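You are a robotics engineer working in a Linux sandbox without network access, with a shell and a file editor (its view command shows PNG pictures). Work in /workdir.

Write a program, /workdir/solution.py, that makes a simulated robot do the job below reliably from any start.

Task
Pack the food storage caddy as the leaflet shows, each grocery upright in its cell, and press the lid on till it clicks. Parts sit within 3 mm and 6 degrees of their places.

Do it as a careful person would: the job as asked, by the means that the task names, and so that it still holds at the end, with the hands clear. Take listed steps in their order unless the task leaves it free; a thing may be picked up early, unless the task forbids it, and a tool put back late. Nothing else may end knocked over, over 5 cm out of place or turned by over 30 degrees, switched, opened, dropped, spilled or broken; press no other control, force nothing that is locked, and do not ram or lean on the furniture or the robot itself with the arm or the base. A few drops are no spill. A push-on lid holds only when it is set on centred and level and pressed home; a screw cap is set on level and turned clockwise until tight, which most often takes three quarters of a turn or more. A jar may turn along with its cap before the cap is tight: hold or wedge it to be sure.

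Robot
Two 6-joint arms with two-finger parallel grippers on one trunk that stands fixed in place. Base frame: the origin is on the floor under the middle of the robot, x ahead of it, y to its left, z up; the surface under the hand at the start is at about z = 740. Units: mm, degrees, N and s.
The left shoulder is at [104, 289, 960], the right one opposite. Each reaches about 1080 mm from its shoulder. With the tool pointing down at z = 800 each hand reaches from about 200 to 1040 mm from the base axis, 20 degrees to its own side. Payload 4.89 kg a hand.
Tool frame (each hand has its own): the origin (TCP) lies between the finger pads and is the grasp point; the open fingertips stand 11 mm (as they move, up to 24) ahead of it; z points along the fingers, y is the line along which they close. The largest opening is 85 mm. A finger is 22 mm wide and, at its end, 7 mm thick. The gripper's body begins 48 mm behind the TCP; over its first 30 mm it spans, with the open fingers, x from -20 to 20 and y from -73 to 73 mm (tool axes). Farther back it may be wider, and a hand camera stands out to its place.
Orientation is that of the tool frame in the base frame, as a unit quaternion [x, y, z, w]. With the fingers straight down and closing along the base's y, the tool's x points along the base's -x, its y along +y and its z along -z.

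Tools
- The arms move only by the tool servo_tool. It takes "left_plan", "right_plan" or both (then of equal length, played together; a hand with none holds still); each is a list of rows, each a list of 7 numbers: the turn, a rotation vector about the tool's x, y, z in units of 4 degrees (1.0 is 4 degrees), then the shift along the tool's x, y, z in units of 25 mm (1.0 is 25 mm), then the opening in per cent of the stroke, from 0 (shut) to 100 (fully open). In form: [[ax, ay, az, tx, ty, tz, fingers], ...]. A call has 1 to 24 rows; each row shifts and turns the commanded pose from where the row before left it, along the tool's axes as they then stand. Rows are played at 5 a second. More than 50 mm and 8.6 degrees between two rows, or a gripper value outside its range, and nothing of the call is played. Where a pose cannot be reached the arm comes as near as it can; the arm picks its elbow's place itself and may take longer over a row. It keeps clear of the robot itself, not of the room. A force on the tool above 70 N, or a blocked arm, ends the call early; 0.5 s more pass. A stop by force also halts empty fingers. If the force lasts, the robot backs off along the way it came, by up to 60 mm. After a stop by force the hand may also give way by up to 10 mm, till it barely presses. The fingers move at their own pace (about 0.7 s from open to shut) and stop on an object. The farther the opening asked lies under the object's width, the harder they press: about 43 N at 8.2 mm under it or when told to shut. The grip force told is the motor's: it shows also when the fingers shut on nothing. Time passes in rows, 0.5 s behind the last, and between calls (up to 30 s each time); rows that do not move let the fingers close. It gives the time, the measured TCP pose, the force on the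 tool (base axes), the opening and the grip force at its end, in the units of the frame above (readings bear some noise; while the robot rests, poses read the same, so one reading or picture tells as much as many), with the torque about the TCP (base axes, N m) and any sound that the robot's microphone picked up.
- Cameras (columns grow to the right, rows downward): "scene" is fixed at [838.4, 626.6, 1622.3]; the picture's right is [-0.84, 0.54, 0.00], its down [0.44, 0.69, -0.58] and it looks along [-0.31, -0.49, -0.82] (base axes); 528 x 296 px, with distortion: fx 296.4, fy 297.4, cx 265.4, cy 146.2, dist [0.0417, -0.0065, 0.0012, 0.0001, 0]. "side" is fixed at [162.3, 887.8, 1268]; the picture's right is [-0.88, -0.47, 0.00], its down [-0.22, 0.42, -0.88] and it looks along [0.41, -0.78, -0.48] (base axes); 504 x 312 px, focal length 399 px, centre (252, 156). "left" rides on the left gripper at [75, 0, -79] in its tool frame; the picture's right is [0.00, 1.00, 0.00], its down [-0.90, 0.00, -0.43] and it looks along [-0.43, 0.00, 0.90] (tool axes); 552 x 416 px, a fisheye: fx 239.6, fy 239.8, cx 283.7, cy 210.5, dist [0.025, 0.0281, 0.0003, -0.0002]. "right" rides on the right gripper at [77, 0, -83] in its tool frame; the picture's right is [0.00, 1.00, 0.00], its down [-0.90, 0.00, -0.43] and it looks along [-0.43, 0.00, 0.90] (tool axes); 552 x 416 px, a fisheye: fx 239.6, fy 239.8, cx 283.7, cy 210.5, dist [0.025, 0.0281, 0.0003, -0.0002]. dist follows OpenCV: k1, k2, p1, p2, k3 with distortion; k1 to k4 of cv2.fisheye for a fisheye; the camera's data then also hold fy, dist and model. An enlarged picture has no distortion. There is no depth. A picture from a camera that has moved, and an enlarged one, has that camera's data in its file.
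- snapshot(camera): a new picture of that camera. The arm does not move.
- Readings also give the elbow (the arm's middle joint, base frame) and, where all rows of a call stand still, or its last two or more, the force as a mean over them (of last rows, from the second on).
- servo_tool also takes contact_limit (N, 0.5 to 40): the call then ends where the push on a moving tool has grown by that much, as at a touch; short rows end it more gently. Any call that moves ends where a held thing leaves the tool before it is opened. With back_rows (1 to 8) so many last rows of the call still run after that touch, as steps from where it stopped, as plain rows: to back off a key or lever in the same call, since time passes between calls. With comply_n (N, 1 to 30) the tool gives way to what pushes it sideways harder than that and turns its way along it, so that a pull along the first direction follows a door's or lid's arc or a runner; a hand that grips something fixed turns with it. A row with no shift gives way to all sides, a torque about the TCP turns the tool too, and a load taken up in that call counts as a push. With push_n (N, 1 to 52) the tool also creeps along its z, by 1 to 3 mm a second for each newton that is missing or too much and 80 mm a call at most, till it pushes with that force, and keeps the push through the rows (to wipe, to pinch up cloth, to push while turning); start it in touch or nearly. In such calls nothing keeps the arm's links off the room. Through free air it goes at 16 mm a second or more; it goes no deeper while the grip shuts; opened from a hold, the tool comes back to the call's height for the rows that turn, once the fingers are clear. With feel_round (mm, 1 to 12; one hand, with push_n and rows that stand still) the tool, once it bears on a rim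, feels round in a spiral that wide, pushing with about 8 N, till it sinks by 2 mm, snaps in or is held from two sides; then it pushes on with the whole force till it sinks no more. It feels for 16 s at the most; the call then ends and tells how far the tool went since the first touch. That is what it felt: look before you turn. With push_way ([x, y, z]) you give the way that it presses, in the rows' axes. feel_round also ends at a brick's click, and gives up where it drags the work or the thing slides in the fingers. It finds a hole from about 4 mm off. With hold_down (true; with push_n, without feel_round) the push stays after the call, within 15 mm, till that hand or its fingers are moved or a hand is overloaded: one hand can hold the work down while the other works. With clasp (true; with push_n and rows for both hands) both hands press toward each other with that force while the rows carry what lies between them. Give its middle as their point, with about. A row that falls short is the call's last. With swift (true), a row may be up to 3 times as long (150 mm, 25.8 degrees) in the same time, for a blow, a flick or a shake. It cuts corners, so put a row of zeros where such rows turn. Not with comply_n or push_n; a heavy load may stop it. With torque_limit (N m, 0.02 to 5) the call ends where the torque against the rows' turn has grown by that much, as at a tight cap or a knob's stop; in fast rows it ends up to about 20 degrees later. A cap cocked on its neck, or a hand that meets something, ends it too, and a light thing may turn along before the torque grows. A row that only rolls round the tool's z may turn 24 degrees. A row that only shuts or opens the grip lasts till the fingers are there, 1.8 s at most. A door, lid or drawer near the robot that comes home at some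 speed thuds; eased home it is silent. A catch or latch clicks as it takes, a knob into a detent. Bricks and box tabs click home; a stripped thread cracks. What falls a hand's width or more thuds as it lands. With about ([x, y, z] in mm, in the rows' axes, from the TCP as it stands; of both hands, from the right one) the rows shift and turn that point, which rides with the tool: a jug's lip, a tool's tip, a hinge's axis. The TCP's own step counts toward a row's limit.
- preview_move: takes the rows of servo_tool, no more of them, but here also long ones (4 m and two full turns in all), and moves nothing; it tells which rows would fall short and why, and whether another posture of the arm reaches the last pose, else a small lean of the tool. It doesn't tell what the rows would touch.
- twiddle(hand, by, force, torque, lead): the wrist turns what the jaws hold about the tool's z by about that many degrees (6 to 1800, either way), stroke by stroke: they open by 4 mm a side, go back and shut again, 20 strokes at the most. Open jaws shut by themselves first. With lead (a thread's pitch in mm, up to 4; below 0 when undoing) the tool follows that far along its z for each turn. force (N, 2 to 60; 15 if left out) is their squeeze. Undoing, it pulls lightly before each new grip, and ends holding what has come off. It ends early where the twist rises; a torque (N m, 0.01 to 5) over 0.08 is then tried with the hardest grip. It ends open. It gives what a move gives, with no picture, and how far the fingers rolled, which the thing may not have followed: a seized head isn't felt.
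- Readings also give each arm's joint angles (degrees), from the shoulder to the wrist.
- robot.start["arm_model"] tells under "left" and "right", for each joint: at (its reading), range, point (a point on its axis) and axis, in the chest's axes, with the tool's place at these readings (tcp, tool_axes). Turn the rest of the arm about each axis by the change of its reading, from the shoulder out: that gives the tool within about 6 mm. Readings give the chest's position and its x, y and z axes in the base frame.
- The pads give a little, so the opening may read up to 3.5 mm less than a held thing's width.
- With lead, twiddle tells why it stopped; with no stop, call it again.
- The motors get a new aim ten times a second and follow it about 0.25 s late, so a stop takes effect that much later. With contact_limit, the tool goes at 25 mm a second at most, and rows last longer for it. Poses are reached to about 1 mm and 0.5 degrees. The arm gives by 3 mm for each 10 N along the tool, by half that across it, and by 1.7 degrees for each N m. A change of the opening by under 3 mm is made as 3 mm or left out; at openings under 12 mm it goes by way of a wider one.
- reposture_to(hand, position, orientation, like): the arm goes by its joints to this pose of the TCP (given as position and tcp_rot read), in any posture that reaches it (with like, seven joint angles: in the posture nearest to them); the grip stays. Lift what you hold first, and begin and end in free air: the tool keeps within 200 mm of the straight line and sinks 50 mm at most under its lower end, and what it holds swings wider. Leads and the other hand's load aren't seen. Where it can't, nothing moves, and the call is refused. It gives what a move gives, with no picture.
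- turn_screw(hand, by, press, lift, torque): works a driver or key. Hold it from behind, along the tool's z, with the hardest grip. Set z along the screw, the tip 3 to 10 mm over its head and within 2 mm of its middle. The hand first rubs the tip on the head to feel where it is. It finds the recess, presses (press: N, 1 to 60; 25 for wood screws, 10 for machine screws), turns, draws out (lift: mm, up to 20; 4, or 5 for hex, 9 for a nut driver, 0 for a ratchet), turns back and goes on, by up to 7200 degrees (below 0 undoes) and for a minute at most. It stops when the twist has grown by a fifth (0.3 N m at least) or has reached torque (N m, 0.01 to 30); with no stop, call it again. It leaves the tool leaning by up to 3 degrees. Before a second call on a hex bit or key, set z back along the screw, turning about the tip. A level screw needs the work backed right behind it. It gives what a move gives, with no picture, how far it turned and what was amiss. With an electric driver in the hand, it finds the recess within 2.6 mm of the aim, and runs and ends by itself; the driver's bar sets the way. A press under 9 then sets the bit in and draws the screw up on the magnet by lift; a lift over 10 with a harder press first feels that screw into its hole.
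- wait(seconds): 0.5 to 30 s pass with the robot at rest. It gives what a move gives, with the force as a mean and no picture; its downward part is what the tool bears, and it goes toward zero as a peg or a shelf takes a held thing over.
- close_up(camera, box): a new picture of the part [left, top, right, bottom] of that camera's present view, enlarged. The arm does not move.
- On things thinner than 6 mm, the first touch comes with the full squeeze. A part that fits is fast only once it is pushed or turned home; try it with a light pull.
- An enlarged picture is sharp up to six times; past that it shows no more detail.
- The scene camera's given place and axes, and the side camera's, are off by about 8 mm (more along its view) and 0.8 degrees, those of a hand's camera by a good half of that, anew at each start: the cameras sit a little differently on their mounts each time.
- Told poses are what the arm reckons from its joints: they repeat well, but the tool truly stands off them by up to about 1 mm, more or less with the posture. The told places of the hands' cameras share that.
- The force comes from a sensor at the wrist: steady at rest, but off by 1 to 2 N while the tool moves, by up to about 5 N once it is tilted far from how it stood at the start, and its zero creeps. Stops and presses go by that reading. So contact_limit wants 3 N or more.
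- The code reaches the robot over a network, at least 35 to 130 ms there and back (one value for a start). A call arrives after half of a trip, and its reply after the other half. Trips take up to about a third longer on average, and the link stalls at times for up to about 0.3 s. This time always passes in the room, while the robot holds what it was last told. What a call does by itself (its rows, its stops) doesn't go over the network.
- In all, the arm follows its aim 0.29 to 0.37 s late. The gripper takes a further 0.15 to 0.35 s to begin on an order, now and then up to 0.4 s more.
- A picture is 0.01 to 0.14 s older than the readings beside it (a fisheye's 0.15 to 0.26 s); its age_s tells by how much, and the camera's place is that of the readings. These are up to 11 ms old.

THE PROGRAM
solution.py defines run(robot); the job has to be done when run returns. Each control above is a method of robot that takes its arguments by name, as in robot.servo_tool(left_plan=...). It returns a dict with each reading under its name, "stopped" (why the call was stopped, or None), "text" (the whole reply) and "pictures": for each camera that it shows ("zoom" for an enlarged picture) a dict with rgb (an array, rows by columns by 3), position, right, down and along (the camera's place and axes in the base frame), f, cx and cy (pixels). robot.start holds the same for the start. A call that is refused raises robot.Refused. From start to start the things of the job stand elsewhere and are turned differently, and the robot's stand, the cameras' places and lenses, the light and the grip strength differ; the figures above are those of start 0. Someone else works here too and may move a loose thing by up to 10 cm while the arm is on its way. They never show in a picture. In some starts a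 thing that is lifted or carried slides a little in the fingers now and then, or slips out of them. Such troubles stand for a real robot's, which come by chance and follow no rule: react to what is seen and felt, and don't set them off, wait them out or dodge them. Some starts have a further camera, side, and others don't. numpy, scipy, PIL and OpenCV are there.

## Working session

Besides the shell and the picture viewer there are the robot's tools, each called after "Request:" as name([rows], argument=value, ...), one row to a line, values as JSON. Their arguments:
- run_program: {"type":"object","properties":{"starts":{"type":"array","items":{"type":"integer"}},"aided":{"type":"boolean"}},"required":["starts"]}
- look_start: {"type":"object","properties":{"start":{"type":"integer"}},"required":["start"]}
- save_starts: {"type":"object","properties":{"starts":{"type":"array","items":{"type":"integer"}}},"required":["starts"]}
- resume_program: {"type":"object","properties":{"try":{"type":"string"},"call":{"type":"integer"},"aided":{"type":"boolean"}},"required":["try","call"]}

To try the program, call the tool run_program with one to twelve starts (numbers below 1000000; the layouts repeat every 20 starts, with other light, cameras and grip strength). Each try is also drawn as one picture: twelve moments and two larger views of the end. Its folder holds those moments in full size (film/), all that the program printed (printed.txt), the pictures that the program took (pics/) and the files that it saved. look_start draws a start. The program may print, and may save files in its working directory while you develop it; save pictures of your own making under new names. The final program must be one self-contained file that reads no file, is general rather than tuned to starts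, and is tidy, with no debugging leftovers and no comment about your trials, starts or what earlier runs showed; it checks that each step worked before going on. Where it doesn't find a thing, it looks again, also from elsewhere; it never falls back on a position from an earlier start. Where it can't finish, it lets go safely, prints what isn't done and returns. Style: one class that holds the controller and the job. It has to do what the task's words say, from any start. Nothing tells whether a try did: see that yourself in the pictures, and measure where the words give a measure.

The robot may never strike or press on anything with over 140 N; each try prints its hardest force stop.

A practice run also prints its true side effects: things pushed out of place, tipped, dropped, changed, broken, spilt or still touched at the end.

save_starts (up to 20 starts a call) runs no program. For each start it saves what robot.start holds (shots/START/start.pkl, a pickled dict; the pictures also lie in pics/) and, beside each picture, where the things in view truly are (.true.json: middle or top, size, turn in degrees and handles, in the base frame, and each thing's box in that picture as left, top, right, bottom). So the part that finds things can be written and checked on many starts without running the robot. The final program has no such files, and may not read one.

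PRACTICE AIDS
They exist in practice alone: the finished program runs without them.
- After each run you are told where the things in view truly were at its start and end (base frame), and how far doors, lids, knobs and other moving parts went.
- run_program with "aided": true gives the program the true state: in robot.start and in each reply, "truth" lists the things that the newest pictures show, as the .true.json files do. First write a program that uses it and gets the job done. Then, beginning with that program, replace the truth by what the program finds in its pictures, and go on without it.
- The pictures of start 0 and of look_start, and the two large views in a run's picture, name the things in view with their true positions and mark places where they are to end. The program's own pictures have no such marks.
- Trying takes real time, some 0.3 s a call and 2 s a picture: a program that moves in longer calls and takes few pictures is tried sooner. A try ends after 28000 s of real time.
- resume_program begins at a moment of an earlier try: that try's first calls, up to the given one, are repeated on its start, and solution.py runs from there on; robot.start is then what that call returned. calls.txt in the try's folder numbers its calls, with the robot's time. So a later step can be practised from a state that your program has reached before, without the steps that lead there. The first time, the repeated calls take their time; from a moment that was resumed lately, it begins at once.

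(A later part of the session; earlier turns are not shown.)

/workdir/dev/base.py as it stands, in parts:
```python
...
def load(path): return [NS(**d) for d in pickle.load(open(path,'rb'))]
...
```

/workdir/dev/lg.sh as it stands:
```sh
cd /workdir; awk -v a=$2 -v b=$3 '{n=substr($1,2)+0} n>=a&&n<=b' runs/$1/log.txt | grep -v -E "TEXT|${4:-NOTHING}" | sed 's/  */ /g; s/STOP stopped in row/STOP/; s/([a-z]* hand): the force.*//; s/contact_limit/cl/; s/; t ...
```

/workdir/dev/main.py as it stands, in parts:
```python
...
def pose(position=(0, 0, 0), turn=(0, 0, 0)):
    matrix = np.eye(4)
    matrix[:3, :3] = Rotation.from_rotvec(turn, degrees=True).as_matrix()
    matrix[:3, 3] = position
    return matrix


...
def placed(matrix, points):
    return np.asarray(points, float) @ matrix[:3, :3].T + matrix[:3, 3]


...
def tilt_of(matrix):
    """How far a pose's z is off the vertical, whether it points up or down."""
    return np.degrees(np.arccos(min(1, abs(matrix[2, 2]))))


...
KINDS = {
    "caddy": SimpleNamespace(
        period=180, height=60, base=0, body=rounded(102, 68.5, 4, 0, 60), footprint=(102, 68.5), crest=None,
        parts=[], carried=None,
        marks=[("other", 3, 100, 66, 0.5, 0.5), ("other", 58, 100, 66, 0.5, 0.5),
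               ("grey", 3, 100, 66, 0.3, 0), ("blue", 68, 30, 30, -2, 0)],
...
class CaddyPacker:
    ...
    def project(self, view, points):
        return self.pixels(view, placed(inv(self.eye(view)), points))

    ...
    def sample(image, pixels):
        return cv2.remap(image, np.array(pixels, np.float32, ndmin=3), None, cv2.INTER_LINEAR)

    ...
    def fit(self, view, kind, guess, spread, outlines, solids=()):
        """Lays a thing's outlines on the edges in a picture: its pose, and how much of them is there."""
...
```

```bash
cd /workdir && grep -E "LOCATE|RETRIEVE|SETBACK|MOVED|SLIP|SEARCHED|INSPECT|PACKED|ROOM|STEP" runs/033_start72/log.txt | sed 's/  */ /g' | cut -c1-190 | sed -n 1,90p
```

```text
[76] MOVED long partition [740. 21. 782.] yaw -178.0 tilt 1 nearest before 207 tool at [742. 21.3 883.8]
[106] MOVED short partition [773. 23. 782.] yaw 92.0 tilt 0 nearest before 203 tool at [773.3 22.6 885.3]
[124] SLIP short partition
[125] MOVED short partition [766. 207. 758.] yaw -108.0 tilt 90 nearest before 29 tool at [732.2 232.2 947.9]
[126] SETBACK the short partition slipped out of the fingers
[140] LOCATE 0 short partition 0.59 [767. 208. 758.] tilt 91 err [-1. -1. -0.] true tilt 90
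[154] LOCATE 1 short partition 0.60 [767. 208. 758.] tilt 90 err [-1. -1. 0.] true tilt 90
[154] SEARCHED short partition fallen [767. 208. 758.] tilt 90 err [-1. -1. 0.] true tilt 90
[154] RETRIEVE short partition cost 13.6 left tilt 0 roll -11 grip [ 0. -22. 65.] [-0. 1. -0.01] gape 44.0 skew 0 tight 3.9
[163] MOVED short partition [ 479. 1. 1011.] yaw 155.0 tilt 45 nearest before 373 tool at [ 450.7 -559.4 1100. ]
[188] MOVED short partition [706. 19. 783.] yaw -88.0 tilt 0 nearest before 67 tool at [707.4 -28.9 862.8]
[226] SLIP offset saltine stack [ 7. -7. 0.]
[357] SLIP jar
[359] SETBACK the jar slipped out of the fingers
[360] MOVED salsa jar [571. 62. 780.] yaw 120.0 tilt 0 nearest before 19 tool at [560.4 46.1 946.4]
[373] LOCATE 2 jar 0.41 [572. 63. 781.] tilt 2 err [-1. -1. -1.] true tilt 0
[387] LOCATE 3 jar 0.41 [572. 63. 781.] tilt 2 err [-1. -1. -1.] true tilt 0
[387] SEARCHED jar standing [572. 63. 781.] tilt 2 err [-1. -1. -1.] true tilt 0
[447] SETBACK the saltine stack does not sit in its place
[448] RETRIEVE saltine stack cost 8.8 left tilt 1 roll 26 grip [ 0. 0. 83.] [ 0. 0. -1.] gape 58.5 skew 0 tight 8.5
[448] RETRIEVE saltine stack cost 2.8 left tilt 0 roll -69 grip [-0. -0. 83.] [ 0. -0. -1.] gape 58.5 skew 0 tight 2.5
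[452] SETBACK the saltine stack could not be got at
[453] RETRIEVE saltine stack cost 0.9 left tilt 1 roll 26 grip [ 0. 0. 83.] [ 0. 0. -1.] gape 68.5 skew 0 tight 1.1
[457] SETBACK the saltine stack could not be got at
[472] LOCATE 4 saltine stack 0.33 [740. -6. 788.] tilt 166 err [-7. 0. -1.] true tilt 0
[486] LOCATE 5 saltine stack 0.36 [734. -5. 786.] tilt 177 err [-1. -1. 1.] true tilt 0
[494] SEARCHED saltine stack fallen [734. -5. 786.] tilt 3 err [-1. -1. 1.] true tilt 0
[494] RETRIEVE saltine stack cost 6.6 left tilt 3 roll 26 grip [ 0. -0. 83.] [ 0. 0. -1.] gape 68.5 skew 0 tight 0.6
[498] SETBACK the saltine stack could not be got at
[513] LOCATE 6 saltine stack 0.34 [736. -5. 787.] tilt 174 err [-3. -1. -0.] true tilt 0
[527] LOCATE 7 saltine stack 0.34 [736. -5. 787.] tilt 6 err [-3. -1. -0.] true tilt 0
[535] SEARCHED saltine stack fallen [736. -5. 787.] tilt 6 err [-3. -1. -0.] true tilt 0
[535] RETRIEVE saltine stack cost 12.9 left tilt 6 roll 26 grip [ 0. 0. 83.] [ 0. -0. -1.] gape 68.5 skew 0 tight 0.7
[539] SETBACK the saltine stack could not be got at
[554] LOCATE 8 saltine stack 0.35 [734. -5. 787.] tilt 2 err [-1. -1. -0.] true tilt 0
[568] LOCATE 9 saltine stack 0.34 [736. -5. 787.] tilt 7 err [-3. -1. -0.] true tilt 0
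[576] SEARCHED saltine stack fallen [736. -5. 787.] tilt 7 err [-3. -1. -0.] true tilt 0
[576] RETRIEVE saltine stack cost 14.7 left tilt 16 roll 109 grip [ 5. -0. 82.] [-0.26 0. -0.97] gape 58.5 skew 0 tight 13.1
[576] RETRIEVE jar cost 1.5 left tilt 0 roll 58 grip [-0. 0. 83.] [ 0. 0. -1.] gape 59 skew 0 tight 1.8
[589] SETBACK (made room)
[589] RETRIEVE saltine stack cost 2.8 left tilt 7 roll 114 grip [-0. 0. 93.] [ 0. 0. -1.] gape 68.5 skew 0 tight 0.9
[605] SETBACK the saltine stack does not sit well in the fingers
[619] LOCATE 10 saltine stack 0.46 [482. -82. 863.] tilt 179 err [-0. -0. -0.] true tilt 0
[633] LOCATE 11 saltine stack 0.45 [482. -82. 864.] tilt 1 err [-0. -0. -1.] true tilt 0
[641] SEARCHED saltine stack fallen [482. -82. 864.] tilt 1 err [-0. -0. -1.] true tilt 0
[641] RETRIEVE saltine stack cost -0.2 left tilt 1 roll 128 grip [ 0. 0. 83.] [ 0. -0. -1.] gape 68.5 skew 0 tight 0.0
[657] SETBACK the left hand did not get through (stopped in row 4 (left hand): the force on the tool changed by as much as was asked)
[666] SETBACK the left hand did not get through (stopped in row 5 (left hand): the force on the tool changed by as much as was asked)
[675] SETBACK the left hand did not get through (stopped in row 5 (left hand): the force on the tool changed by as much as was asked)
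[679] SETBACK the left hand did not get through (stopped in row 1 (left hand): the force on the tool passed its limit at 82 N (the readings are from after the stop))
[682] SETBACK the left hand did not get through (stopped in row 1 (left hand): the force on the tool passed its limit at 76 N (the readings are from after the stop))
[689] MOVED saltine stack [587. -87. 764.] yaw 139.0 tilt 90 nearest before 94 tool at [483.3 -81.4 923.1]
[717] LOCATE 12 saltine stack 0.46 [587. -88. 765.] tilt 90 err [-0. 1. -1.] true tilt 90
[731] LOCATE 13 saltine stack 0.64 [587. -87. 765.] tilt 90 err [-0. 0. -1.] true tilt 90
[739] SEARCHED saltine stack fallen [587. -87. 765.] tilt 90 err [-0. 0. -1.] true tilt 90
[739] RETRIEVE saltine stack cost 2.3 left tilt 2 roll -135 grip [ 9. 0. 20.] [-1. -0. -0.] gape 68.5 skew 0 tight 0.0
[750] MOVED saltine stack [ 479. 0. 1011.] yaw -89.0 tilt 45 nearest before 169 tool at [ 450.7 -560.4 1100.2]
[770] SETBACK the right hand did not get through (stopped in row 4 (right hand): the force on the tool changed by as much as was asked)
[812] SETBACK the left hand did not get through (stopped in row 5 (left hand): the force on the tool changed by as much as was asked)
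[852] SETBACK the left hand did not get through (stopped in row 4 (left hand): the force on the tool changed by as much as was asked)
[892] SETBACK the left hand did not get through (stopped in row 4 (left hand): the force on the tool changed by as much as was asked)
[932] SETBACK the left hand did not get through (stopped in row 4 (left hand): the force on the tool changed by as much as was asked)
```

```bash
cd /workdir && cat dev/tail.py
```

```text
# ======== development only
import pickle, traceback, time
np.set_printoptions(suppress=True, precision=2, linewidth=220)
class Dev(CaddyPacker):
    most = 8
    def __init__(s, robot):
        s.f = open('log.txt', 'w'); s.fits = []; s.truth = []; s.calls = 0
        class Wrap:
            start = robot.start; Refused = robot.Refused
            def __getattr__(w, name):
                def call(**kw):
                    r = getattr(robot, name)(**kw); s.calls += 1
                    if r.get('truth'): s.truth = r['truth']; s.watch(r)
                    for k in r:
                        if any(x in k for x in ('sound', 'heard', 'slid', 'slip', 'left the')): s.note('   KEY', k, r[k])
                    return r
                return call
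        super().__init__(Wrap())
    def watch(s, r):
        s.known = getattr(s, 'known', []); s.trace = getattr(s, 'trace', [])
        rd = r if 'left_position' in r else s.reading
        s.trace.append((s.calls, s.hand, s.held and s.held.name, {k: v for k, v in rd.items() if k not in ('pictures', 'text', 'truth', 'arm_model')}, r['truth']))
        JOB = ('storage caddy', 'long partition', 'short partition', 'tomato paste can', 'saltine stack', 'salsa jar', 'caddy lid', 'partition block')
        for t in r['truth']:
            n = t['name']
            if n not in JOB: continue
            c = np.array(t['centre']); old = [o for o in s.known if o['name'] == n]
            if s.held and s.held.name.split()[0] in n and (c[2] > 800 or norm(placed(inv(s.tool(s.hand)), c)) < 75): continue
            d = min([norm(c - o['centre']) for o in old] or [99])
            if d > 5:
                s.known.append(t)
                if s.calls > 50 and not (getattr(s, 'last', None) == n.split()[-1] and s.hand and norm(placed(inv(s.tool(s.hand)), c)) < 75 and not t.get('tilt')): s.note('   MOVED', n, c, 'yaw', t.get('yaw'), 'tilt', t.get('tilt'), 'nearest before %.0f' % d, 'tool at', s.tool(s.hand)[:3, 3])
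        if s.held: s.last = s.held.name.split()[-1]
    def note(s, *a): print('[%d]' % s.calls, *a, file=s.f, flush=True)
    def move(s, goal, **kw):
        try: r = super().move(goal, **kw)
        except RuntimeError:
            s.note('   LOST', goal[:3, 3], s.tool(s.hand)[:3, 3], s.reading['stopped'], s.reading[s.hand + '_gripper_width'], s.reading.get('heard')); raise
        h = s.hand; e = inv(goal) @ s.tool(h); d = s.reading
        s.note('  mv', h[0], goal[:3, 3].round(1), 'yaw %.1f' % yaw_of(goal), {k: v for k, v in kw.items() if k not in ('rest', 'step')} or '', 'e', e[:3, 3].round(1), turn_of(e).round(1), 'F', d[h + '_ft_force'], 'w', d[h + '_gripper_width'], d[h + '_grasp_force'], 't', d['clock'], 'STOP ' + r if r else '')
        if r: s.note('   TEXT', ' | '.join(l for l in d['text'].split('\n') if not l.startswith(('left_', 'right_', 'chest', 'clock')) and 'joints allow' not in l)[:600])
        return r
    def fit(s, view, kind, guess, spread, outlines, solids=(), **kw):
        at, sup = super().fit(view, kind, guess, spread, outlines, solids, **kw)
        name = [n for n, k in KINDS.items() if k is kind]; name = name[0] if name else 'other'
        e = inv(guess) @ at; key = name.split()[0]
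        full = {'caddy': 'storage caddy', 'lid': 'caddy lid', 'can': 'tomato paste can', 'jar': 'salsa jar'}.get(name, name)
        tt = [t for t in s.truth if t['name'] == full]; mid = placed(at, (0, 0, kind.height / 2)); tx = ''; tr = None
        if tt:
            tr = min(tt, key=lambda t: norm(np.array(t['centre']) - mid)); tool = view.told @ inv(s.bracket[view.hand])
            tx = 'true-est(tool) %s yaw %.1f tilt %s' % (((np.array(tr['centre']) - mid) @ tool[:3, :3]).round(1), wrapped(tr['yaw'] - yaw_of(at), kind.period or 1e-3), tr.get('tilt'))
        s.note(' FIT', len(s.fits), name, 'HELD' if s.held and s.held.kind is kind else '', 'sup %.2f' % sup, 'd', e[:3, 3].round(1), turn_of(e).round(1), 'at', at[:3, 3].round(1), tx)
        s.fits.append(dict(view={k: v for k, v in vars(view).items() if k not in ('held', 'clear')}, name=name, guess=guess, spread=spread, outlines=outlines, solids=[(w, vars(k), m) for w, k, m in solids], at=at, sup=sup, truth=tr, held=bool(s.held and s.held.kind is kind), kw=kw))
        return at, sup
    def plan(s, thing, target, *a, **kw):
        p = super().plan(thing, target, *a, **kw)
        s.note(' plan', thing.name, thing.pose[:2, 3], '->', target[:2, 3], 'cost %.2f' % p.cost, *((p.hand, 'take %.0f' % yaw_of(p.take), 'lean %.0f' % np.degrees(np.arcsin(p.grip[0, 2]))) if p.cost < 1e9 else ()))
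        return p
    def search(s, thing):
        s.nsearch = getattr(s, 'nsearch', 0) + 1
        s.note('SEARCH', thing.name, thing.pose[:3, 3])
        if s.nsearch > s.most: raise TimeoutError('too many searches')
        try: super().search(thing)
        finally: s.note('SEARCHED', thing.name, thing.state, s.versus(thing, thing.pose))
    def versus(s, thing, at):
        mid = placed(at, (0, 0, thing.kind.height / 2)); full = {'lid': 'caddy lid', 'can': 'tomato paste can', 'jar': 'salsa jar'}.get(thing.name, thing.name)
        tt = [t for t in s.truth if t['name'] == full]; t = min(tt, key=lambda t: norm(t['centre'] - mid)) if tt else None
        return '%s tilt %.0f' % (mid.round(0), np.degrees(np.arccos(np.clip(at[2, 2], -1, 1)))) + (' err %s true tilt %s' % ((t['centre'] - mid).round(0), t.get('tilt')) if t else '')
    def locate(s, thing, views, middle, half):
        at, score = super().locate(thing, views, middle, half)
        s.located = getattr(s, 'located', []) + [dict(name=thing.name, at=at, score=score, middle=middle, half=half, views=[{k: x for k, x in vars(v).items() if k not in ('held', 'colours', 'clear')} for v in views], known=[(o.name, o.pose) for o in s.others(thing)], rack=s.rack.pose, truth=s.truth)]
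        s.note(' LOCATE', len(s.located) - 1, thing.name, '%.2f' % score, s.versus(thing, at)); return at, score
    def plan_retrieval(s, thing, target):
        p = super().plan_retrieval(thing, target)
        if p.cost < 1e9:
            g = inv(p.at) @ p.tool
            s.note(' RETRIEVE', thing.name, 'cost %.1f' % p.cost, p.hand, 'tilt %.0f' % tilt_of(p.tool), 'roll %.0f' % s.wrist(p.hand, p.tool).roll, 'grip', g[:3, 3].round(0), g[:3, 2].round(2), 'gape', p.gape, 'skew %.0f' % tilt_of(inv(p.at) @ thing.pose), 'tight %.1f' % s.tightness(s.others(thing) + [s.rack], p.swept))
        return p
    def hand_over(s, thing):
        s.note(' HANDOVER'); super().hand_over(thing); s.note(' HANDED', s.versus(thing, s.tool(s.hand) @ inv(thing.grip)))
    def show_held(s):
        before = s.held.grip; super().show_held(); e = before @ inv(s.held.grip)
        s.note(' SHOWN', 'change', e[:3, 3].round(1), turn_of(e).round(1), 'sup %.2f' % s.fits[-1]['sup'], s.versus(s.held, s.tool(s.hand) @ inv(s.held.grip)))
    def make_room(s, plan):
        r = super().make_room(plan)
        if r: s.note('SETBACK (made room)')
        return r
    def lower(s, at):
        r = super().lower(at); s.note('short', r); return r
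    def inspect(s, thing):
        try: super().inspect(thing)
        finally:
            error = inv(s.caddy.pose @ thing.step.seat) @ thing.pose; s.note('RESULT', thing.name, error[:3, 3], turn_of(error))
    def attempt(s, step):
        try: super().attempt(step)
        except s.setbacks as setback: s.note('SETBACK', setback); raise
    def draw_clear(s, thing):
        s.note('SETBACK (draw)'); super().draw_clear(thing); s.note('SETBACK (no way to draw)')
    def review(s):
        s.note('REVIEW'); super().review(); s.note('REVIEWED')
    def save(s):
        pickle.dump(dict(located=getattr(s, 'located', []), trace=getattr(s, 'trace', []), fits=s.fits, mount=s.mount, bracket=s.bracket, table=s.table_colour, views=[{k: v for k, v in vars(w).items() if k not in ('held', 'colours', 'clear')} for w in getattr(s, 'views', [])]), open('fits.pkl', 'wb'))
def run(robot):
    d = Dev(robot)
    try: d.do_job()
    except Exception: d.note(traceback.format_exc()); print(traceback.format_exc()[-300:])
    d.save()
```

```bash
cd /workdir && sh dev/lg.sh 033_start72 438 458 | cut -c1-200; echo; sh dev/lg.sh 033_start72 576 606 | cut -c1-200
```

```text
[438] mv l [807.6 -9.5 910. ] yaw -42.7 e [-0.1 0.9 -0.2] [ 0.1 0.1 -0.1] F [-0.3, -0.6, -0.5] w 84.7 0.0 t 720.9 
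[439] mv l [738.2 54.9 910. ] yaw -87.3 e [ 0.4 0.8 -0.1] [-0.1 0.2 -0.2] F [0.4, -0.7, -0.4] w 84.7 0.0 t 722.8 
[440] mv l [738.2 54.9 879.1] yaw -87.3 {'opening': 85.3} e [ 0.2 0.7 -0.1] [-0.1 0. -0.2] F [0.3, -0.5, 1.0] w 84.7 0.1 t 724.5 
[441] FIT 120 caddy sup 0.87 d [0.2 0.5 0.2] [-0. -0. -0.] at [739.8 20.5 740.6] true-est(tool) [ 0.6 -0.7 0.6] yaw -0.4 tilt 0
[441] FIT 121 caddy sup 0.87 d [0.2 0.5 0.2] [-0. -0. -0.] at [739.8 20.5 740.6] true-est(tool) [ 0.6 -0.7 0.6] yaw -0.4 tilt 0
[442] FIT 122 saltine stack sup 0.93 d [-0.7 -0.3 0.1] [ 0. -0. 0.3] at [738. 54.6 744.7] true-est(tool) [ 0.4 -1. 0.7] yaw 0.2 tilt 0
[442] FIT 123 saltine stack sup 0.92 d [-0.5 -0.3 0.1] [ 0. -0.1 0.5] at [738. 54.5 744.7] true-est(tool) [ 0.5 -1. 0.7] yaw 0.1 tilt 0
[442] RESULT saltine stack [-0.68 -0.33 0.06] [ 0. -0.04 0.33]
[443] mv l [738.2 54.9 910. ] yaw -87.3 e [0. 0.7 0.1] [-0.3 0. -0.2] F [0.2, -0.1, -0.5] w 84.7 0.0 t 727.3 
[444] mv l [740.9 -13. 910. ] yaw -87.4 e [ 0.1 1. -0.5] [-0. 0.4 -0.3] F [0.0, 0.2, 0.0] w 84.7 0.1 t 728.5 
[445] mv l [740.9 -13. 887.6] yaw -87.4 {'opening': 85.3} e [-0.1 0.6 -0.1] [-0. 0.2 -0.3] F [0.2, -0.4, 0.3] w 84.7 0.1 t 730.2 
[446] FIT 124 caddy sup 0.82 d [ 0.3 0. -0.1] [ 0. -0. 0.] at [739.4 20.5 740.5] true-est(tool) [ 0.5 -0.4 0.5] yaw -0.4 tilt 0
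[446] FIT 125 caddy sup 0.82 d [ 0.3 0. -0.1] [ 0. -0. 0.] at [739.4 20.5 740.5] true-est(tool) [ 0.5 -0.4 0.5] yaw -0.4 tilt 0
[447] FIT 126 saltine stack sup 0.40 d [-5.3 -3.4 -1.6] [ 0. -0. 0.1] at [737.3 -7.9 742.9] true-est(tool) [ 2.1 -4.2 -1.1] yaw 0.5 tilt 0
[447] FIT 127 saltine stack sup 0.98 d [-6.7 -6.9 -0.2] [ 0.4 -0.3 0.7] at [733.7 -6.6 744.3] true-est(tool) [ 0.4 -0.4 0.3] yaw -0.1 tilt 0
[447] RESULT saltine stack [-6.73 -6.89 -0.22] [ 0.38 -0.32 0.66]
[447] SETBACK the saltine stack does not sit in its place
[448] mv l [740.9 -13. 910. ] yaw -87.4 e [-0. 1.1 -0.3] [-0.2 0.2 -0.3] F [-0.3, 0.6, -0.2] w 84.7 0.1 t 732.7 
[448] RETRIEVE saltine stack cost 8.8 left tilt 1 roll 26 grip [ 0. 0. 83.] [ 0. 0. -1.] gape 58.5 skew 0 tight 8.5
[448] RETRIEVE saltine stack cost 2.8 left tilt 0 roll -69 grip [-0. -0. 83.] [ 0. -0. -1.] gape 58.5 skew 0 tight 2.5
[449] mv l [737.6 54.8 910. ] yaw -87.2 e [ 0.3 0.3 -0.3] [ 0. 0.1 -0.2] F [0.1, -1.0, 0.5] w 58.7 0.1 t 735.0 
[450] mv l [737.6 54.8 897.5] yaw -87.2 {'cl': 8} e [ 0.1 0.6 -0.4] [ 0. 0.1 -0.2] F [0.4, -0.6, 0.5] w 58.7 0.1 t 736.7 
[451] mv l [737.6 54.7 833.5] yaw -87.2 {'cl': 5} e [-0.3 0.9 -9.6] [-0.2 0.1 -0.2] F [-0.1, -1.0, 1.1] w 59.2 0.5 t 740.5 STOP 16 
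[452] mv l [737.6 54.8 887.5] yaw -87.2 e [ 0.6 -0.1 -0.3] [-0.2 0.1 -0.2] F [-0.4, -0.6, -0.3] w 58.7 0.1 t 741.9 
[452] SETBACK the saltine stack could not be got at
[453] mv l [737.6 54.8 910. ] yaw -87.2 e [ 0.8 -0.6 0.3] [ 0. 0.1 -0.2] F [-0.4, 0.1, -0.1] w 58.7 0.1 t 742.8 
[453] RETRIEVE saltine stack cost 0.9 left tilt 1 roll 26 grip [ 0. 0. 83.] [ 0. 0. -1.] gape 68.5 skew 0 tight 1.1
[454] mv l [732.6 -5.7 910. ] yaw 3.1 e [-0.5 0.2 -0.6] [-0.2 -0.2 -0.2] F [-0.2, -0.1, 0.0] w 68.0 0.1 t 746.1 
[455] mv l [732.6 -5.7 897.2] yaw 3.1 {'cl': 8} e [-0.2 0.5 0.1] [-0.1 -0.1 0. ] F [-0.1, 0.0, 0.7] w 68.0 0.1 t 747.8 
[456] mv l [733.1 -6.1 833.3] yaw 3.1 {'cl': 5} e [ -0.1 0.7 -13.8] [-0.2 -0.1 0. ] F [0.5, 0.0, 1.7] w 68.0 0.3 t 751.4 STOP 15 
[457] mv l [732.7 -5.8 887.2] yaw 3.1 e [0.4 0.5 0.1] [0.1 0.2 0. ] F [0.5, 0.1, -0.3] w 68.0 0.0 t 752.7 
[457] SETBACK the saltine stack could not be got at
[458] mv l [732.7 -5.8 910. ] yaw 3.1 e [-0.1 0.2 -0. ] [0.1 0.2 0. ] F [-0.1, -0.4, -0.5] w 68.0 0.0 t 753.7 
[458] SEARCH saltine stack [733.69 -6.58 744.3 ]

[576] SEARCHED saltine stack fallen [736. -5. 787.] tilt 7 err [-3. -1. -0.] true tilt 0
[576] RETRIEVE saltine stack cost 14.7 left tilt 16 roll 109 grip [ 5. -0. 82.] [-0.26 0. -0.97] gape 58.5 skew 0 tight 13.1
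[576] RETRIEVE jar cost 1.5 left tilt 0 roll 58 grip [-0. 0. 83.] [ 0. 0. -1.] gape 59 skew 0 tight 1.8
[577] mv l [673.3 -16.4 910. ] yaw 32.4 e [-0. 0.6 -0.1] [ 0.1 -0.4 0.3] F [0.5, -0.4, 0.3] w 59.2 0.0 t 950.5 
[578] mv l [673.3 -16.4 897.5] yaw 32.4 {'cl': 8} e [-0.1 0.6 0.5] [ 0.1 -0.3 0.3] F [0.8, -0.3, 0.5] w 58.7 0.1 t 952.2 
[579] mv l [673.2 -16.4 833.5] yaw 32.4 {'cl': 5} e [-0.2 0.1 0.2] [ 0.1 -0.3 0.3] F [0.2, -0.4, 0.7] w 58.7 0.0 t 956.1 
[580] mv l [673.2 -16.4 827.5] yaw 32.4 {'cl': 4} e [-0.5 0.1 0.3] [ 0.1 -0.3 0.3] F [0.3, -0.4, 0.2] w 59.2 0.1 t 958.1 
[581] mv l [673.2 -16.4 827.5] yaw 32.4 {'opening': 40} e [-0.4 0.1 0.2] [ 0.1 -0.3 -0.2] F [0.1, -0.5, 0.4] w 48.8 33.9 t 960.0 
[582] mv l [673.2 -16.4 852.5] yaw 32.4 {'cl': 25} e [-0.1 0.2 0.2] [ 0.1 -0.3 -0.2] F [0.4, -0.4, -2.6] w 48.8 34.6 t 962.2 
[583] mv l [673.2 -16.4 977.5] yaw 32.4 e [-0.2 0.4 -0.5] [ 0.1 -0.3 -0.2] F [0.2, -0.2, -2.7] w 48.8 33.8 t 964.3 
[584] mv l [480. -80. 947.9] yaw -0.0 e [ 0.3 0.3 -0.5] [ 0. -0.2 -0. ] F [0.4, 0.1, -2.4] w 48.8 33.7 t 966.5 
[585] mv l [480. -80. 857.9] yaw -0.0 e [-0.3 0.2 0.4] [-0. -0.1 -0. ] F [0.0, -0.5, -1.2] w 48.8 34.5 t 967.6 
[586] mv l [480. -80. 825.9] yaw -0.0 {'cl': 5} e [-0.1 0.5 -0.1] [-0. 0. -0.] F [0.2, -0.9, -1.5] w 48.8 33.8 t 970.0 
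[587] mv l [480. -80. 816.9] yaw -0.0 {'cl': 4} e [-0. 0.3 -6.7] [-0.1 0. -0. ] F [0.4, -0.6, -1.7] w 48.8 34.4 t 971.7 STOP 6 
[587] short 0.6999999999999318
[588] mv l [480. -79.7 823.6] yaw 0.0 {'opening': 59} e [0. 0. 0.] [-0. 0. 0.] F [0.6, -0.7, 0.4] w 59.2 0.0 t 973.7 
[589] mv l [480. -79.7 866.6] yaw 0.0 e [-0.1 0.2 0.3] [ 0.1 0. -0. ] F [0.4, -0.8, -0.9] w 59.2 0.2 t 975.1 
[589] SETBACK (made room)
[589] RETRIEVE saltine stack cost 2.8 left tilt 7 roll 114 grip [-0. 0. 93.] [ 0. 0. -1.] gape 68.5 skew 0 tight 0.9
[590] mv l [480. -79.7 910. ] yaw 0.0 e [0.2 0.4 0.2] [-0. 0. 0.] F [0.2, -0.6, -0.2] w 68.4 0.0 t 977.0 
[591] mv l [722.6 -6.6 906.2] yaw 90.4 {'cl': 8} e [ 0.2 -0.2 -0.3] [-0.2 0.3 0.4] F [-0.4, -0.4, -0.5] w 68.4 0.0 t 988.3 
[592] mv l [730. -5.8 842.6] yaw 90.4 {'cl': 5} e [ 0.8 -0.6 0.6] [-0.2 0.3 0.4] F [-0.1, -0.2, -0.3] w 68.4 0.0 t 992.4 
[593] mv l [730.7 -5.8 836.7] yaw 90.4 {'cl': 4} e [ 0. -0.6 0.6] [-0.1 0.3 0.4] F [0.1, -0.9, 0.0] w 68.4 0.1 t 994.2 
[594] mv l [730.7 -5.8 836.7] yaw 90.4 {'opening': 39.5} e [ 0.1 -0.5 0.2] [-0.1 0.2 -0.1] F [0.1, -0.6, 1.1] w 50.8 41.2 t 996.3 
[595] mv l [727.8 -6.1 861.5] yaw 90.4 {'cl': 25} e [ 0.4 -0.7 0.8] [0.4 0.3 0.1] F [2.1, -0.2, -1.8] w 50.8 41.6 t 998.5 
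[596] mv l [727.8 -6.1 986.5] yaw 90.4 e [-0.2 -0. 0.9] [0.1 0.3 0.3] F [-0.1, 0.0, -1.5] w 50.8 41.5 t 1000.6 
[597] mv l [732.9 23.9 972.2] yaw -1.2 e [-0.7 0.7 1.1] [ 0.2 -0.3 0. ] F [-0.2, -0.3, -0.8] w 50.8 41.0 t 1003.8 
[598] mv l [738. 53.9 958. ] yaw -87.6 e [0.1 0.9 1.2] [ 0. -0.5 0. ] F [0.4, -0.3, -0.1] w 50.8 41.4 t 1007.1 
[599] FIT 128 saltine stack HELD sup 0.61 d [0.5 1. 0.1] [-0.1 0.1 -0.2] at [739.9 53.2 863.8] true-est(tool) [ 0.5 2.1 -0.2] yaw 1.9 tilt 6
[599] FIT 129 saltine stack HELD sup 0.56 d [ -8.2 0. -10.6] [-0.2 -1.8 -0.1] at [738.5 61.8 853.1] true-est(tool) [ -9.5 3. -10.9] yaw 1.7 tilt 6
[600] mv l [480. -80. 958.] yaw 0.0 e [-0.3 0.7 1.5] [ 0.3 -0.2 0.3] F [0.9, 0.0, -0.6] w 50.8 41.1 t 1011.0 
[601] mv l [480. -80. 868.] yaw 0.0 e [ -3.5 -2.4 -18.2] [ 0.5 -1. -0.1] F [1.9, -0.6, 42.8] w 48.8 37.6 t 1012.1 
[602] mv l [480. -80. 868.] yaw 0.0 e [-2.2 -1.5 -8.9] [ 0.5 -0.5 0.3] F [0.8, 0.5, 61.0] w 50.8 41.4 t 1013.1 
[603] mv l [482.2 -81.5 836. ] yaw -0.3 {'cl': 5} e [ -0.6 -1. -40.6] [ 0.1 0.1 -0. ] F [-0.7, -0.1, 3.3] w 50.8 41.1 t 1013.8 STOP 1 
[603] short 43.65000000000009
[604] mv l [482.5 -82.2 876.6] yaw -0.3 {'opening': 58.5} e [-0.1 -0. -0.1] [ 0. 0. -0.] F [0.4, -0.4, -0.1] w 58.3 0.2 t 1015.8 
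[605] mv l [482.5 -82.2 925.6] yaw -0.3 e [-0.5 0.7 0.5] [ 0. 0. -0.] F [-0.1, -0.9, -0.2] w 58.3 0.1 t 1017.3 
[605] SETBACK the saltine stack does not sit well in the fingers
[605] SEARCH saltine stack [483.05 -83.13 783.66]
[606] mv l [ 450.9 -80.9 1062.3] yaw -0.0 {'opening': 85.3} e [-0.2 1. 0.9] [-0.2 -0.1 -0.1] F [0.3, -0.8, -0.2] w 85.1 0.1 t 1019.3 
```

```bash
cd /workdir && cat > /tmp/tt.py <<'E'
import pickle,sys,numpy as np
np.set_printoptions(suppress=True,precision=1)
d=pickle.load(open(sys.argv[1]+'/fits.pkl','rb'))
for c in map(int,sys.argv[2:]):
    tr=[t for t in d['trace'] if t[0]<=c][-1]
    print('call',tr[0],tr[1],tr[2],tr[3].get(tr[1]+'_position'))
    for t in tr[4]:
        print('   ',t['name'],t['centre'],t.get('yaw'),t.get('tilt'))
E
python /tmp/tt.py runs/033_start72 447 452; grep RESULT runs/033_start72/log.txt | head -30
```

```text
call 447 left None [741.6, -13.1, 887.7]
    storage caddy [739.0, 21.0, 770.0] -178.0 0
    long partition [739.0, 21.0, 779.0] -178.0 0
    short partition [772.0, 23.0, 779.0] 92.0 0
    short partition [705.0, 19.0, 779.0] -88.0 0
    tomato paste can [804.0, 57.0, 787.0] 121.0 0
    tomato paste can [807.0, -9.0, 787.0] -41.0 0
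    saltine stack [733.0, -6.0, 787.0] 93.0 0
    saltine stack [737.0, 55.0, 787.0] -87.0 0
    salsa jar [673.0, -16.0, 784.0] -175.0 0
    salsa jar [670.0, 51.0, 784.0] -58.0 0
    caddy lid [531.0, 251.0, 777.0] -116.0 0
    leaflet [965.0, 61.0, 873.0] -92.0 0
    partition block [764.0, 226.0, 748.0] -100.0 0
    yellow mailer left outer wall [464.0, -555.0, 741.0] None None
    yellow mailer left wall top [464.0, -520.0, 741.0] None None
    yellow mailer left inner wall [464.0, -486.0, 741.0] None None
call 452 left None [737.5, 55.4, 887.8]
    storage caddy [739.0, 21.0, 770.0] -178.0 0
    long partition [739.0, 21.0, 779.0] -178.0 0
    short partition [772.0, 23.0, 779.0] 92.0 0
    short partition [705.0, 19.0, 779.0] -88.0 0
    tomato paste can [805.0, 57.0, 787.0] 121.0 0
    tomato paste can [807.0, -9.0, 787.0] -41.0 0
    saltine stack [733.0, -6.0, 787.0] 93.0 0
    saltine stack [737.0, 55.0, 787.0] -87.0 0
    salsa jar [673.0, -16.0, 784.0] -175.0 0
    salsa jar [670.0, 51.0, 784.0] -58.0 0
    caddy lid [531.0, 251.0, 777.0] -116.0 0
    partition block [764.0, 226.0, 748.0] -100.0 0
    leaflet [965.0, 61.0, 873.0] -92.0 0
    yellow mailer left outer wall [464.0, -555.0, 741.0] None None
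    yellow mailer left wall top [464.0, -520.0, 741.0] None None
    yellow mailer left inner wall [464.0, -486.0, 741.0] None None
[83] RESULT long partition [-0.1   0.2  -0.13] [ 0.   -0.05 -0.04]
[113] RESULT short partition [-0.85 -0.24 -0.2 ] [-0.01 -0.03 -0.12]
[196] RESULT short partition [-0.25  0.2   0.01] [ 0.01  0.06 -0.3 ]
[226] RESULT saltine stack [-0.92 -0.04  0.33] [-0.01 -0.02  0.31]
[255] RESULT saltine stack [-0.58 -0.28  0.13] [0.01 0.05 0.08]
[287] RESULT can [-0.46  0.01 -0.88] [-0.04 -0.06  0.02]
[319] RESULT can [ 0.81 -0.25 -0.74] [ 0.04 -0.02 -0.03]
[348] RESULT jar [ 0.79  1.07 -0.13] [ 0.04  0.02 -0.  ]
[415] RESULT jar [ 0.82 -0.16  0.13] [-0.04 -0.01  0.01]
[419] RESULT jar [ 0.9  -0.16  0.04] [-0.04 -0.01  0.01]
[424] RESULT jar [ 0.73  1.09 -0.2 ] [ 0.04  0.04 -0.  ]
[432] RESULT can [-0.28 -0.36 -1.14] [-0.02  0.   -0.01]
[437] RESULT can [ 0.96  0.15 -1.05] [0.01 0.01 0.04]
[442] RESULT saltine stack [-0.68 -0.33  0.06] [ 0.   -0.04  0.33]
[447] RESULT saltine stack [-6.73 -6.89 -0.22] [ 0.38 -0.32  0.66]
[692] RESULT jar [ 0.79  1.16 -0.21] [ 0.06  0.02 -0.01]
[697] RESULT can [-0.17 -0.21 -1.03] [-0.02  0.    0.01]
[702] RESULT can [ 1.17  0.14 -0.91] [-0.   -0.01  0.02]
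[782] RESULT jar [ 0.8   1.1  -0.12] [ 0.05  0.02 -0.  ]
[789] RESULT can [-0.45 -0.32 -2.04] [-0.02 -0.01 -0.01]
[794] RESULT can [ 1.19  0.11 -0.78] [ 0.04 -0.    0.02]
[824] RESULT jar [ 0.73  1.16 -0.08] [ 0.07  0.02 -0.  ]
[829] RESULT can [-0.41 -0.28 -2.  ] [-0.01 -0.01 -0.  ]
[834] RESULT can [ 1.03  0.1  -1.27] [ 0.03 -0.01  0.02]
[864] RESULT jar [ 0.83  1.19 -0.1 ] [ 0.08  0.01 -0.  ]
[869] RESULT can [-0.23 -0.35 -1.36] [-0.01  0.   -0.01]
[874] RESULT can [ 1.05  0.14 -1.13] [ 0.02 -0.    0.01]
[904] RESULT jar [ 0.77  1.19 -0.17] [ 0.07  0.02 -0.  ]
[909] RESULT can [-0.33 -0.33 -1.84] [-0.02 -0.01 -0.01]
[914] RESULT can [ 1.18  0.12 -0.97] [ 0.03 -0.    0.02]
```

```bash
cd /workdir && cat > /tmp/fg.py <<'E'
import sys,pickle,numpy as np,cv2
sys.path.insert(0,'dev')
import main as M
from types import SimpleNamespace as S
st=pickle.load(open('shots/0/start.pkl','rb'))
p=M.CaddyPacker(S(start=st,Refused=Exception))
d=pickle.load(open('runs/033_start72/fits.pkl','rb'))
p.mount=d['mount'];p.bracket=d['bracket']
v=S(**d['views'][3]); print(v.gap,v.hand)
tool=v.told@np.linalg.inv(p.bracket[v.hand])
ys,zs=np.meshgrid(np.arange(25,85,0.1),np.arange(20,-45,-0.1))
px=p.project(v,M.placed(tool,np.dstack([0*ys+11,ys,zs])))
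im=p.sample(v.rgb,px); im=cv2.convertScaleAbs(im,alpha=1.6)
for y in range(30,85,5):
    x=int((y-25)*10); cv2.line(im,(x,0),(x,12),(255,0,0),1); cv2.putText(im,str(y),(x-8,26),0,0.4,(255,0,0))
for z in range(-40,20,5):
    r=int((20-z)*10); cv2.line(im,(0,r),(12,r),(255,0,0),1); cv2.putText(im,str(z),(14,r+4),0,0.4,(255,0,0))
cv2.imwrite('/tmp/fg.png',im[...,::-1])
E
python /tmp/fg.py
```

```text
85.1 left
```

View /tmp/fg.png

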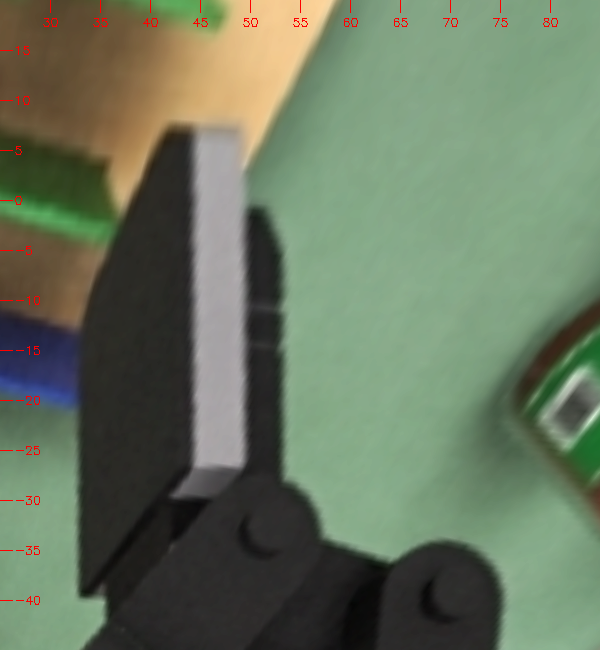

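```bash
cd /workdir && cat > dev/askew.py <<'E'
import sys,pickle,glob,numpy as np
sys.path.insert(0,'dev')
import main as M
from types import SimpleNamespace as S
np.set_printoptions(suppress=True,precision=1,linewidth=200)
st=pickle.load(open('shots/0/start.pkl','rb'))
p=M.CaddyPacker(S(start=st,Refused=Exception))
gain={}
for r in sys.argv[1:]:
    d=pickle.load(open(r+'/fits.pkl','rb'))
    p.mount=d['mount'];p.bracket=d['bracket'];p.table_colour=d['table']
    for i,f in enumerate(d['fits']):
        if not f['held'] or not np.allclose(f['spread'],M.HELD) or 'partition' in f['name']: continue
        k=M.KINDS[f['name']]; v=S(**f['view'],held=None)
        o=k.carried or k.outlines
        a,sa=p.fit(v,k,f['guess'],M.HELD,o)
        gain.setdefault(f['name'],[])
        if sa>0.96: gain[f['name']].append((sa,0)); continue
        b,sb=p.fit(v,k,f['guess'],M.ASKEW,o)
        gain[f['name']].append((sa,sb-sa))
        if sb>sa+0.04: print(r,i,f['name'],'%.2f %.2f'%(sa,sb),'tilt',round(M.tilt_of(a),1),round(M.tilt_of(b),1),'true',f['truth'] and f['truth'].get('tilt'),'foot diff',(b-a)[:3,3],flush=True)
for n,g in gain.items():
    g=np.array(g);print(n,len(g),'sup pct',np.percentile(g[:,0],[0,5,50]).round(2).tolist(),'gain',np.percentile(g[:,1],[50,95,100]).round(2).tolist())
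E
timeout 550 python dev/askew.py runs/033_start7[1-6] runs/029_start*
```

```text
runs/033_start71 123 saltine stack 0.69 0.74 tilt 0.2 3.8 true 13 foot diff [-2.9 -0.3 -2.3]
runs/033_start72 159 saltine stack 0.78 0.98 tilt 0.1 3.9 true 4 foot diff [-0.  -2.3  1.2]
runs/033_start72 162 saltine stack 0.92 0.97 tilt 0.1 2.0 true 4 foot diff [-0.2 -0.9  0.6]
runs/033_start76 43 saltine stack 0.82 0.95 tilt 0.1 3.6 true 4 foot diff [-0.1  0.4  4.1]
runs/033_start76 46 saltine stack 0.69 0.94 tilt 0.0 3.6 true 4 foot diff [0.6 0.4 3.4]
runs/033_start76 91 jar 0.68 0.96 tilt 0.0 5.5 true 13 foot diff [ 4.6  6.5 -1.5]
runs/033_start76 94 jar 0.72 0.91 tilt 0.0 5.4 true 13 foot diff [ 4.7  6.4 -1.6]
runs/033_start76 97 jar 0.69 0.91 tilt 0.1 4.7 true 13 foot diff [ 4.3  5.7 -1.7]
runs/033_start76 100 jar 0.74 0.90 tilt 0.1 4.8 true 13 foot diff [ 4.3  5.8 -1.8]
runs/033_start76 103 jar 0.73 0.90 tilt 0.5 5.4 true 13 foot diff [ 4.5  6.1 -1.8]
runs/033_start76 106 jar 0.76 0.91 tilt 0.5 5.0 true 13 foot diff [ 4.4  5.9 -1.9]
runs/033_start76 167 lid 0.83 1.00 tilt 0.3 2.5 true 2 foot diff [-0.6  2.4  1.2]
saltine stack 81 sup pct [0.36, 0.69, 1.0] gain [0.0, 0.05, 0.25]
can 54 sup pct [0.87, 0.93, 0.99] gain [0.0, 0.0, 0.0]
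jar 61 sup pct [0.68, 0.73, 0.99] gain [0.0, 0.18, 0.28]
lid 24 sup pct [0.83, 0.97, 1.0] gain [0.0, 0.0, 0.17]
```

```bash
cd /workdir && cat > dev/askew2.py <<'E'
import sys,pickle,glob,numpy as np
sys.path.insert(0,'dev')
import main as M
from types import SimpleNamespace as S
np.set_printoptions(suppress=True,precision=1,linewidth=200)
st=pickle.load(open('shots/0/start.pkl','rb'))
p=M.CaddyPacker(S(start=st,Refused=Exception))
for r in sys.argv[1:]:
    try: d=pickle.load(open(r+'/fits.pkl','rb'))
    except Exception: continue
    p.mount=d['mount'];p.bracket=d['bracket'];p.table_colour=d['table']
    for i,f in enumerate(d['fits']):
        if not f['held'] or not np.allclose(f['spread'],M.HELD) or 'partition' in f['name'] or f['sup']>0.9 or not f['truth']: continue
        k=M.KINDS[f['name']]; v=S(**f['view'],held=None)
        o=k.carried or k.outlines
        def show(a,s): return '%.2f t%4.1f e%s'%(s,M.tilt_of(a),(np.array(f['truth']['centre'])-M.placed(a,(0,0,k.height/2))).round(0))
        a,sa=p.fit(v,k,f['guess'],M.HELD,o)
        out=[show(a,sa)]
        b=f['guess']
        for _ in range(2):
            b,sb=p.fit(v,k,b,M.FACE_ON,o); out.append(show(b,sb))
        # pivot about the grip
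        piv=M.pose((0,0,k.height-k.depth/2)); 
        k2=S(**{**vars(k),'height':k.depth/2,'body':k.body})
        print(r[-11:],i,f['name'][:4],'true',f['truth'].get('tilt'),' | '.join(out),flush=True)
E
timeout 550 python dev/askew2.py runs/033_start7[1-6] runs/02[3-7]_start*
```

```text
033_start71 117 salt true 13 0.77 t 0.3 e[-4.  1. -1.] | 1.00 t12.9 e[-0. -0.  1.] | 1.00 t12.9 e[-0. -0.  0.]
033_start71 120 salt true 13 0.73 t 0.0 e[-4.  1. -1.] | 0.96 t14.2 e[ 0. -0.  1.] | 0.98 t14.3 e[ 0. -0.  1.]
033_start71 123 salt true 13 0.69 t 0.2 e[-4. -0. -2.] | 1.00 t13.5 e[-1. -1.  1.] | 1.00 t13.5 e[-1. -1.  1.]
033_start71 126 salt true 13 0.64 t 0.3 e[-3.  0. -2.] | 1.00 t14.0 e[ 0. -1.  0.] | 1.00 t14.0 e[ 0. -1.  0.]
033_start71 128 salt true 2 0.36 t 0.3 e[-11.   2.   7.] | 0.18 t 2.3 e[-7.  2. 26.] | 0.52 t 0.6 e[-4.  1. 17.]
033_start72 128 salt true 6 0.61 t 0.2 e[2. 1. 0.] | 0.59 t 1.3 e[  4. -10.   6.] | 0.60 t 0.6 e[  4. -10.   3.]
033_start72 159 salt true 4 0.78 t 0.1 e[-0.  1.  2.] | 0.98 t 3.9 e[-0.  1.  1.] | 0.98 t 3.9 e[-0.  1.  1.]
033_start73 63 can true 0 0.88 t 0.3 e[-0.  1. -0.] | 0.88 t 0.3 e[-0.  1.  0.] | 0.88 t 0.3 e[-0.  1.  0.]
033_start73 66 can true 0 0.87 t 0.1 e[-0.  0. -0.] | 0.88 t 0.2 e[-0.  1.  0.] | 0.88 t 0.2 e[-0.  1.  0.]
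033_start75 55 salt true 0 0.70 t 0.3 e[  1.  -1. -24.] | 0.57 t16.0 e[ 1. 13. 10.] | 0.70 t 8.9 e[ 0. -5.  1.]
033_start76 43 salt true 4 0.82 t 0.1 e[-3. -0.  4.] | 0.95 t 3.5 e[-0. -0.  0.] | 0.92 t 3.5 e[-0. -0.  0.]
033_start76 46 salt true 4 0.69 t 0.0 e[-2. -1.  4.] | 0.93 t 3.6 e[ 0. -1.  0.] | 0.93 t 3.6 e[ 0. -1.  0.]
033_start76 91 jar true 13 0.68 t 0.0 e[ 6.  2. -1.] | 0.99 t10.0 e[ 2. -4.  2.] | 0.98 t13.0 e[ 1. -5.  2.]
033_start76 94 jar true 13 0.72 t 0.0 e[ 6.  3. -1.] | 1.00 t 9.7 e[ 2. -3.  2.] | 0.98 t12.8 e[ 1. -5.  2.]
033_start76 97 jar true 13 0.69 t 0.1 e[ 6.  3. -2.] | 0.99 t 9.2 e[ 2. -3.  1.] | 0.98 t12.6 e[ 1. -5.  2.]
033_start76 100 jar true 13 0.74 t 0.1 e[ 7.  2. -2.] | 0.99 t 9.3 e[ 3. -3.  1.] | 0.98 t12.7 e[ 1. -5.  2.]
033_start76 103 jar true 13 0.73 t 0.5 e[ 7.  2. -2.] | 0.98 t10.0 e[ 3. -4.  1.] | 0.98 t13.3 e[ 1. -5.  2.]
033_start76 106 jar true 13 0.76 t 0.5 e[ 6.  3. -2.] | 0.98 t 9.5 e[ 2. -3.  1.] | 0.98 t12.9 e[ 1. -5.  2.]
033_start76 167 lid true 2 0.83 t 0.3 e[-1. -0.  0.] | 1.00 t 2.8 e[-0. -1. -1.] | 1.00 t 3.1 e[-0. -2. -1.]
024_start50 78 jar true 0 0.81 t 0.1 e[-1. -0.  1.] | 0.82 t 1.5 e[-2.  1.  2.] | 0.82 t 1.9 e[-2.  1.  2.]
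024_start50 81 jar true 0 0.84 t 0.1 e[-0.  0.  0.] | 0.84 t 2.0 e[-1.  2.  1.] | 0.83 t 2.3 e[-2.  2.  2.]
```

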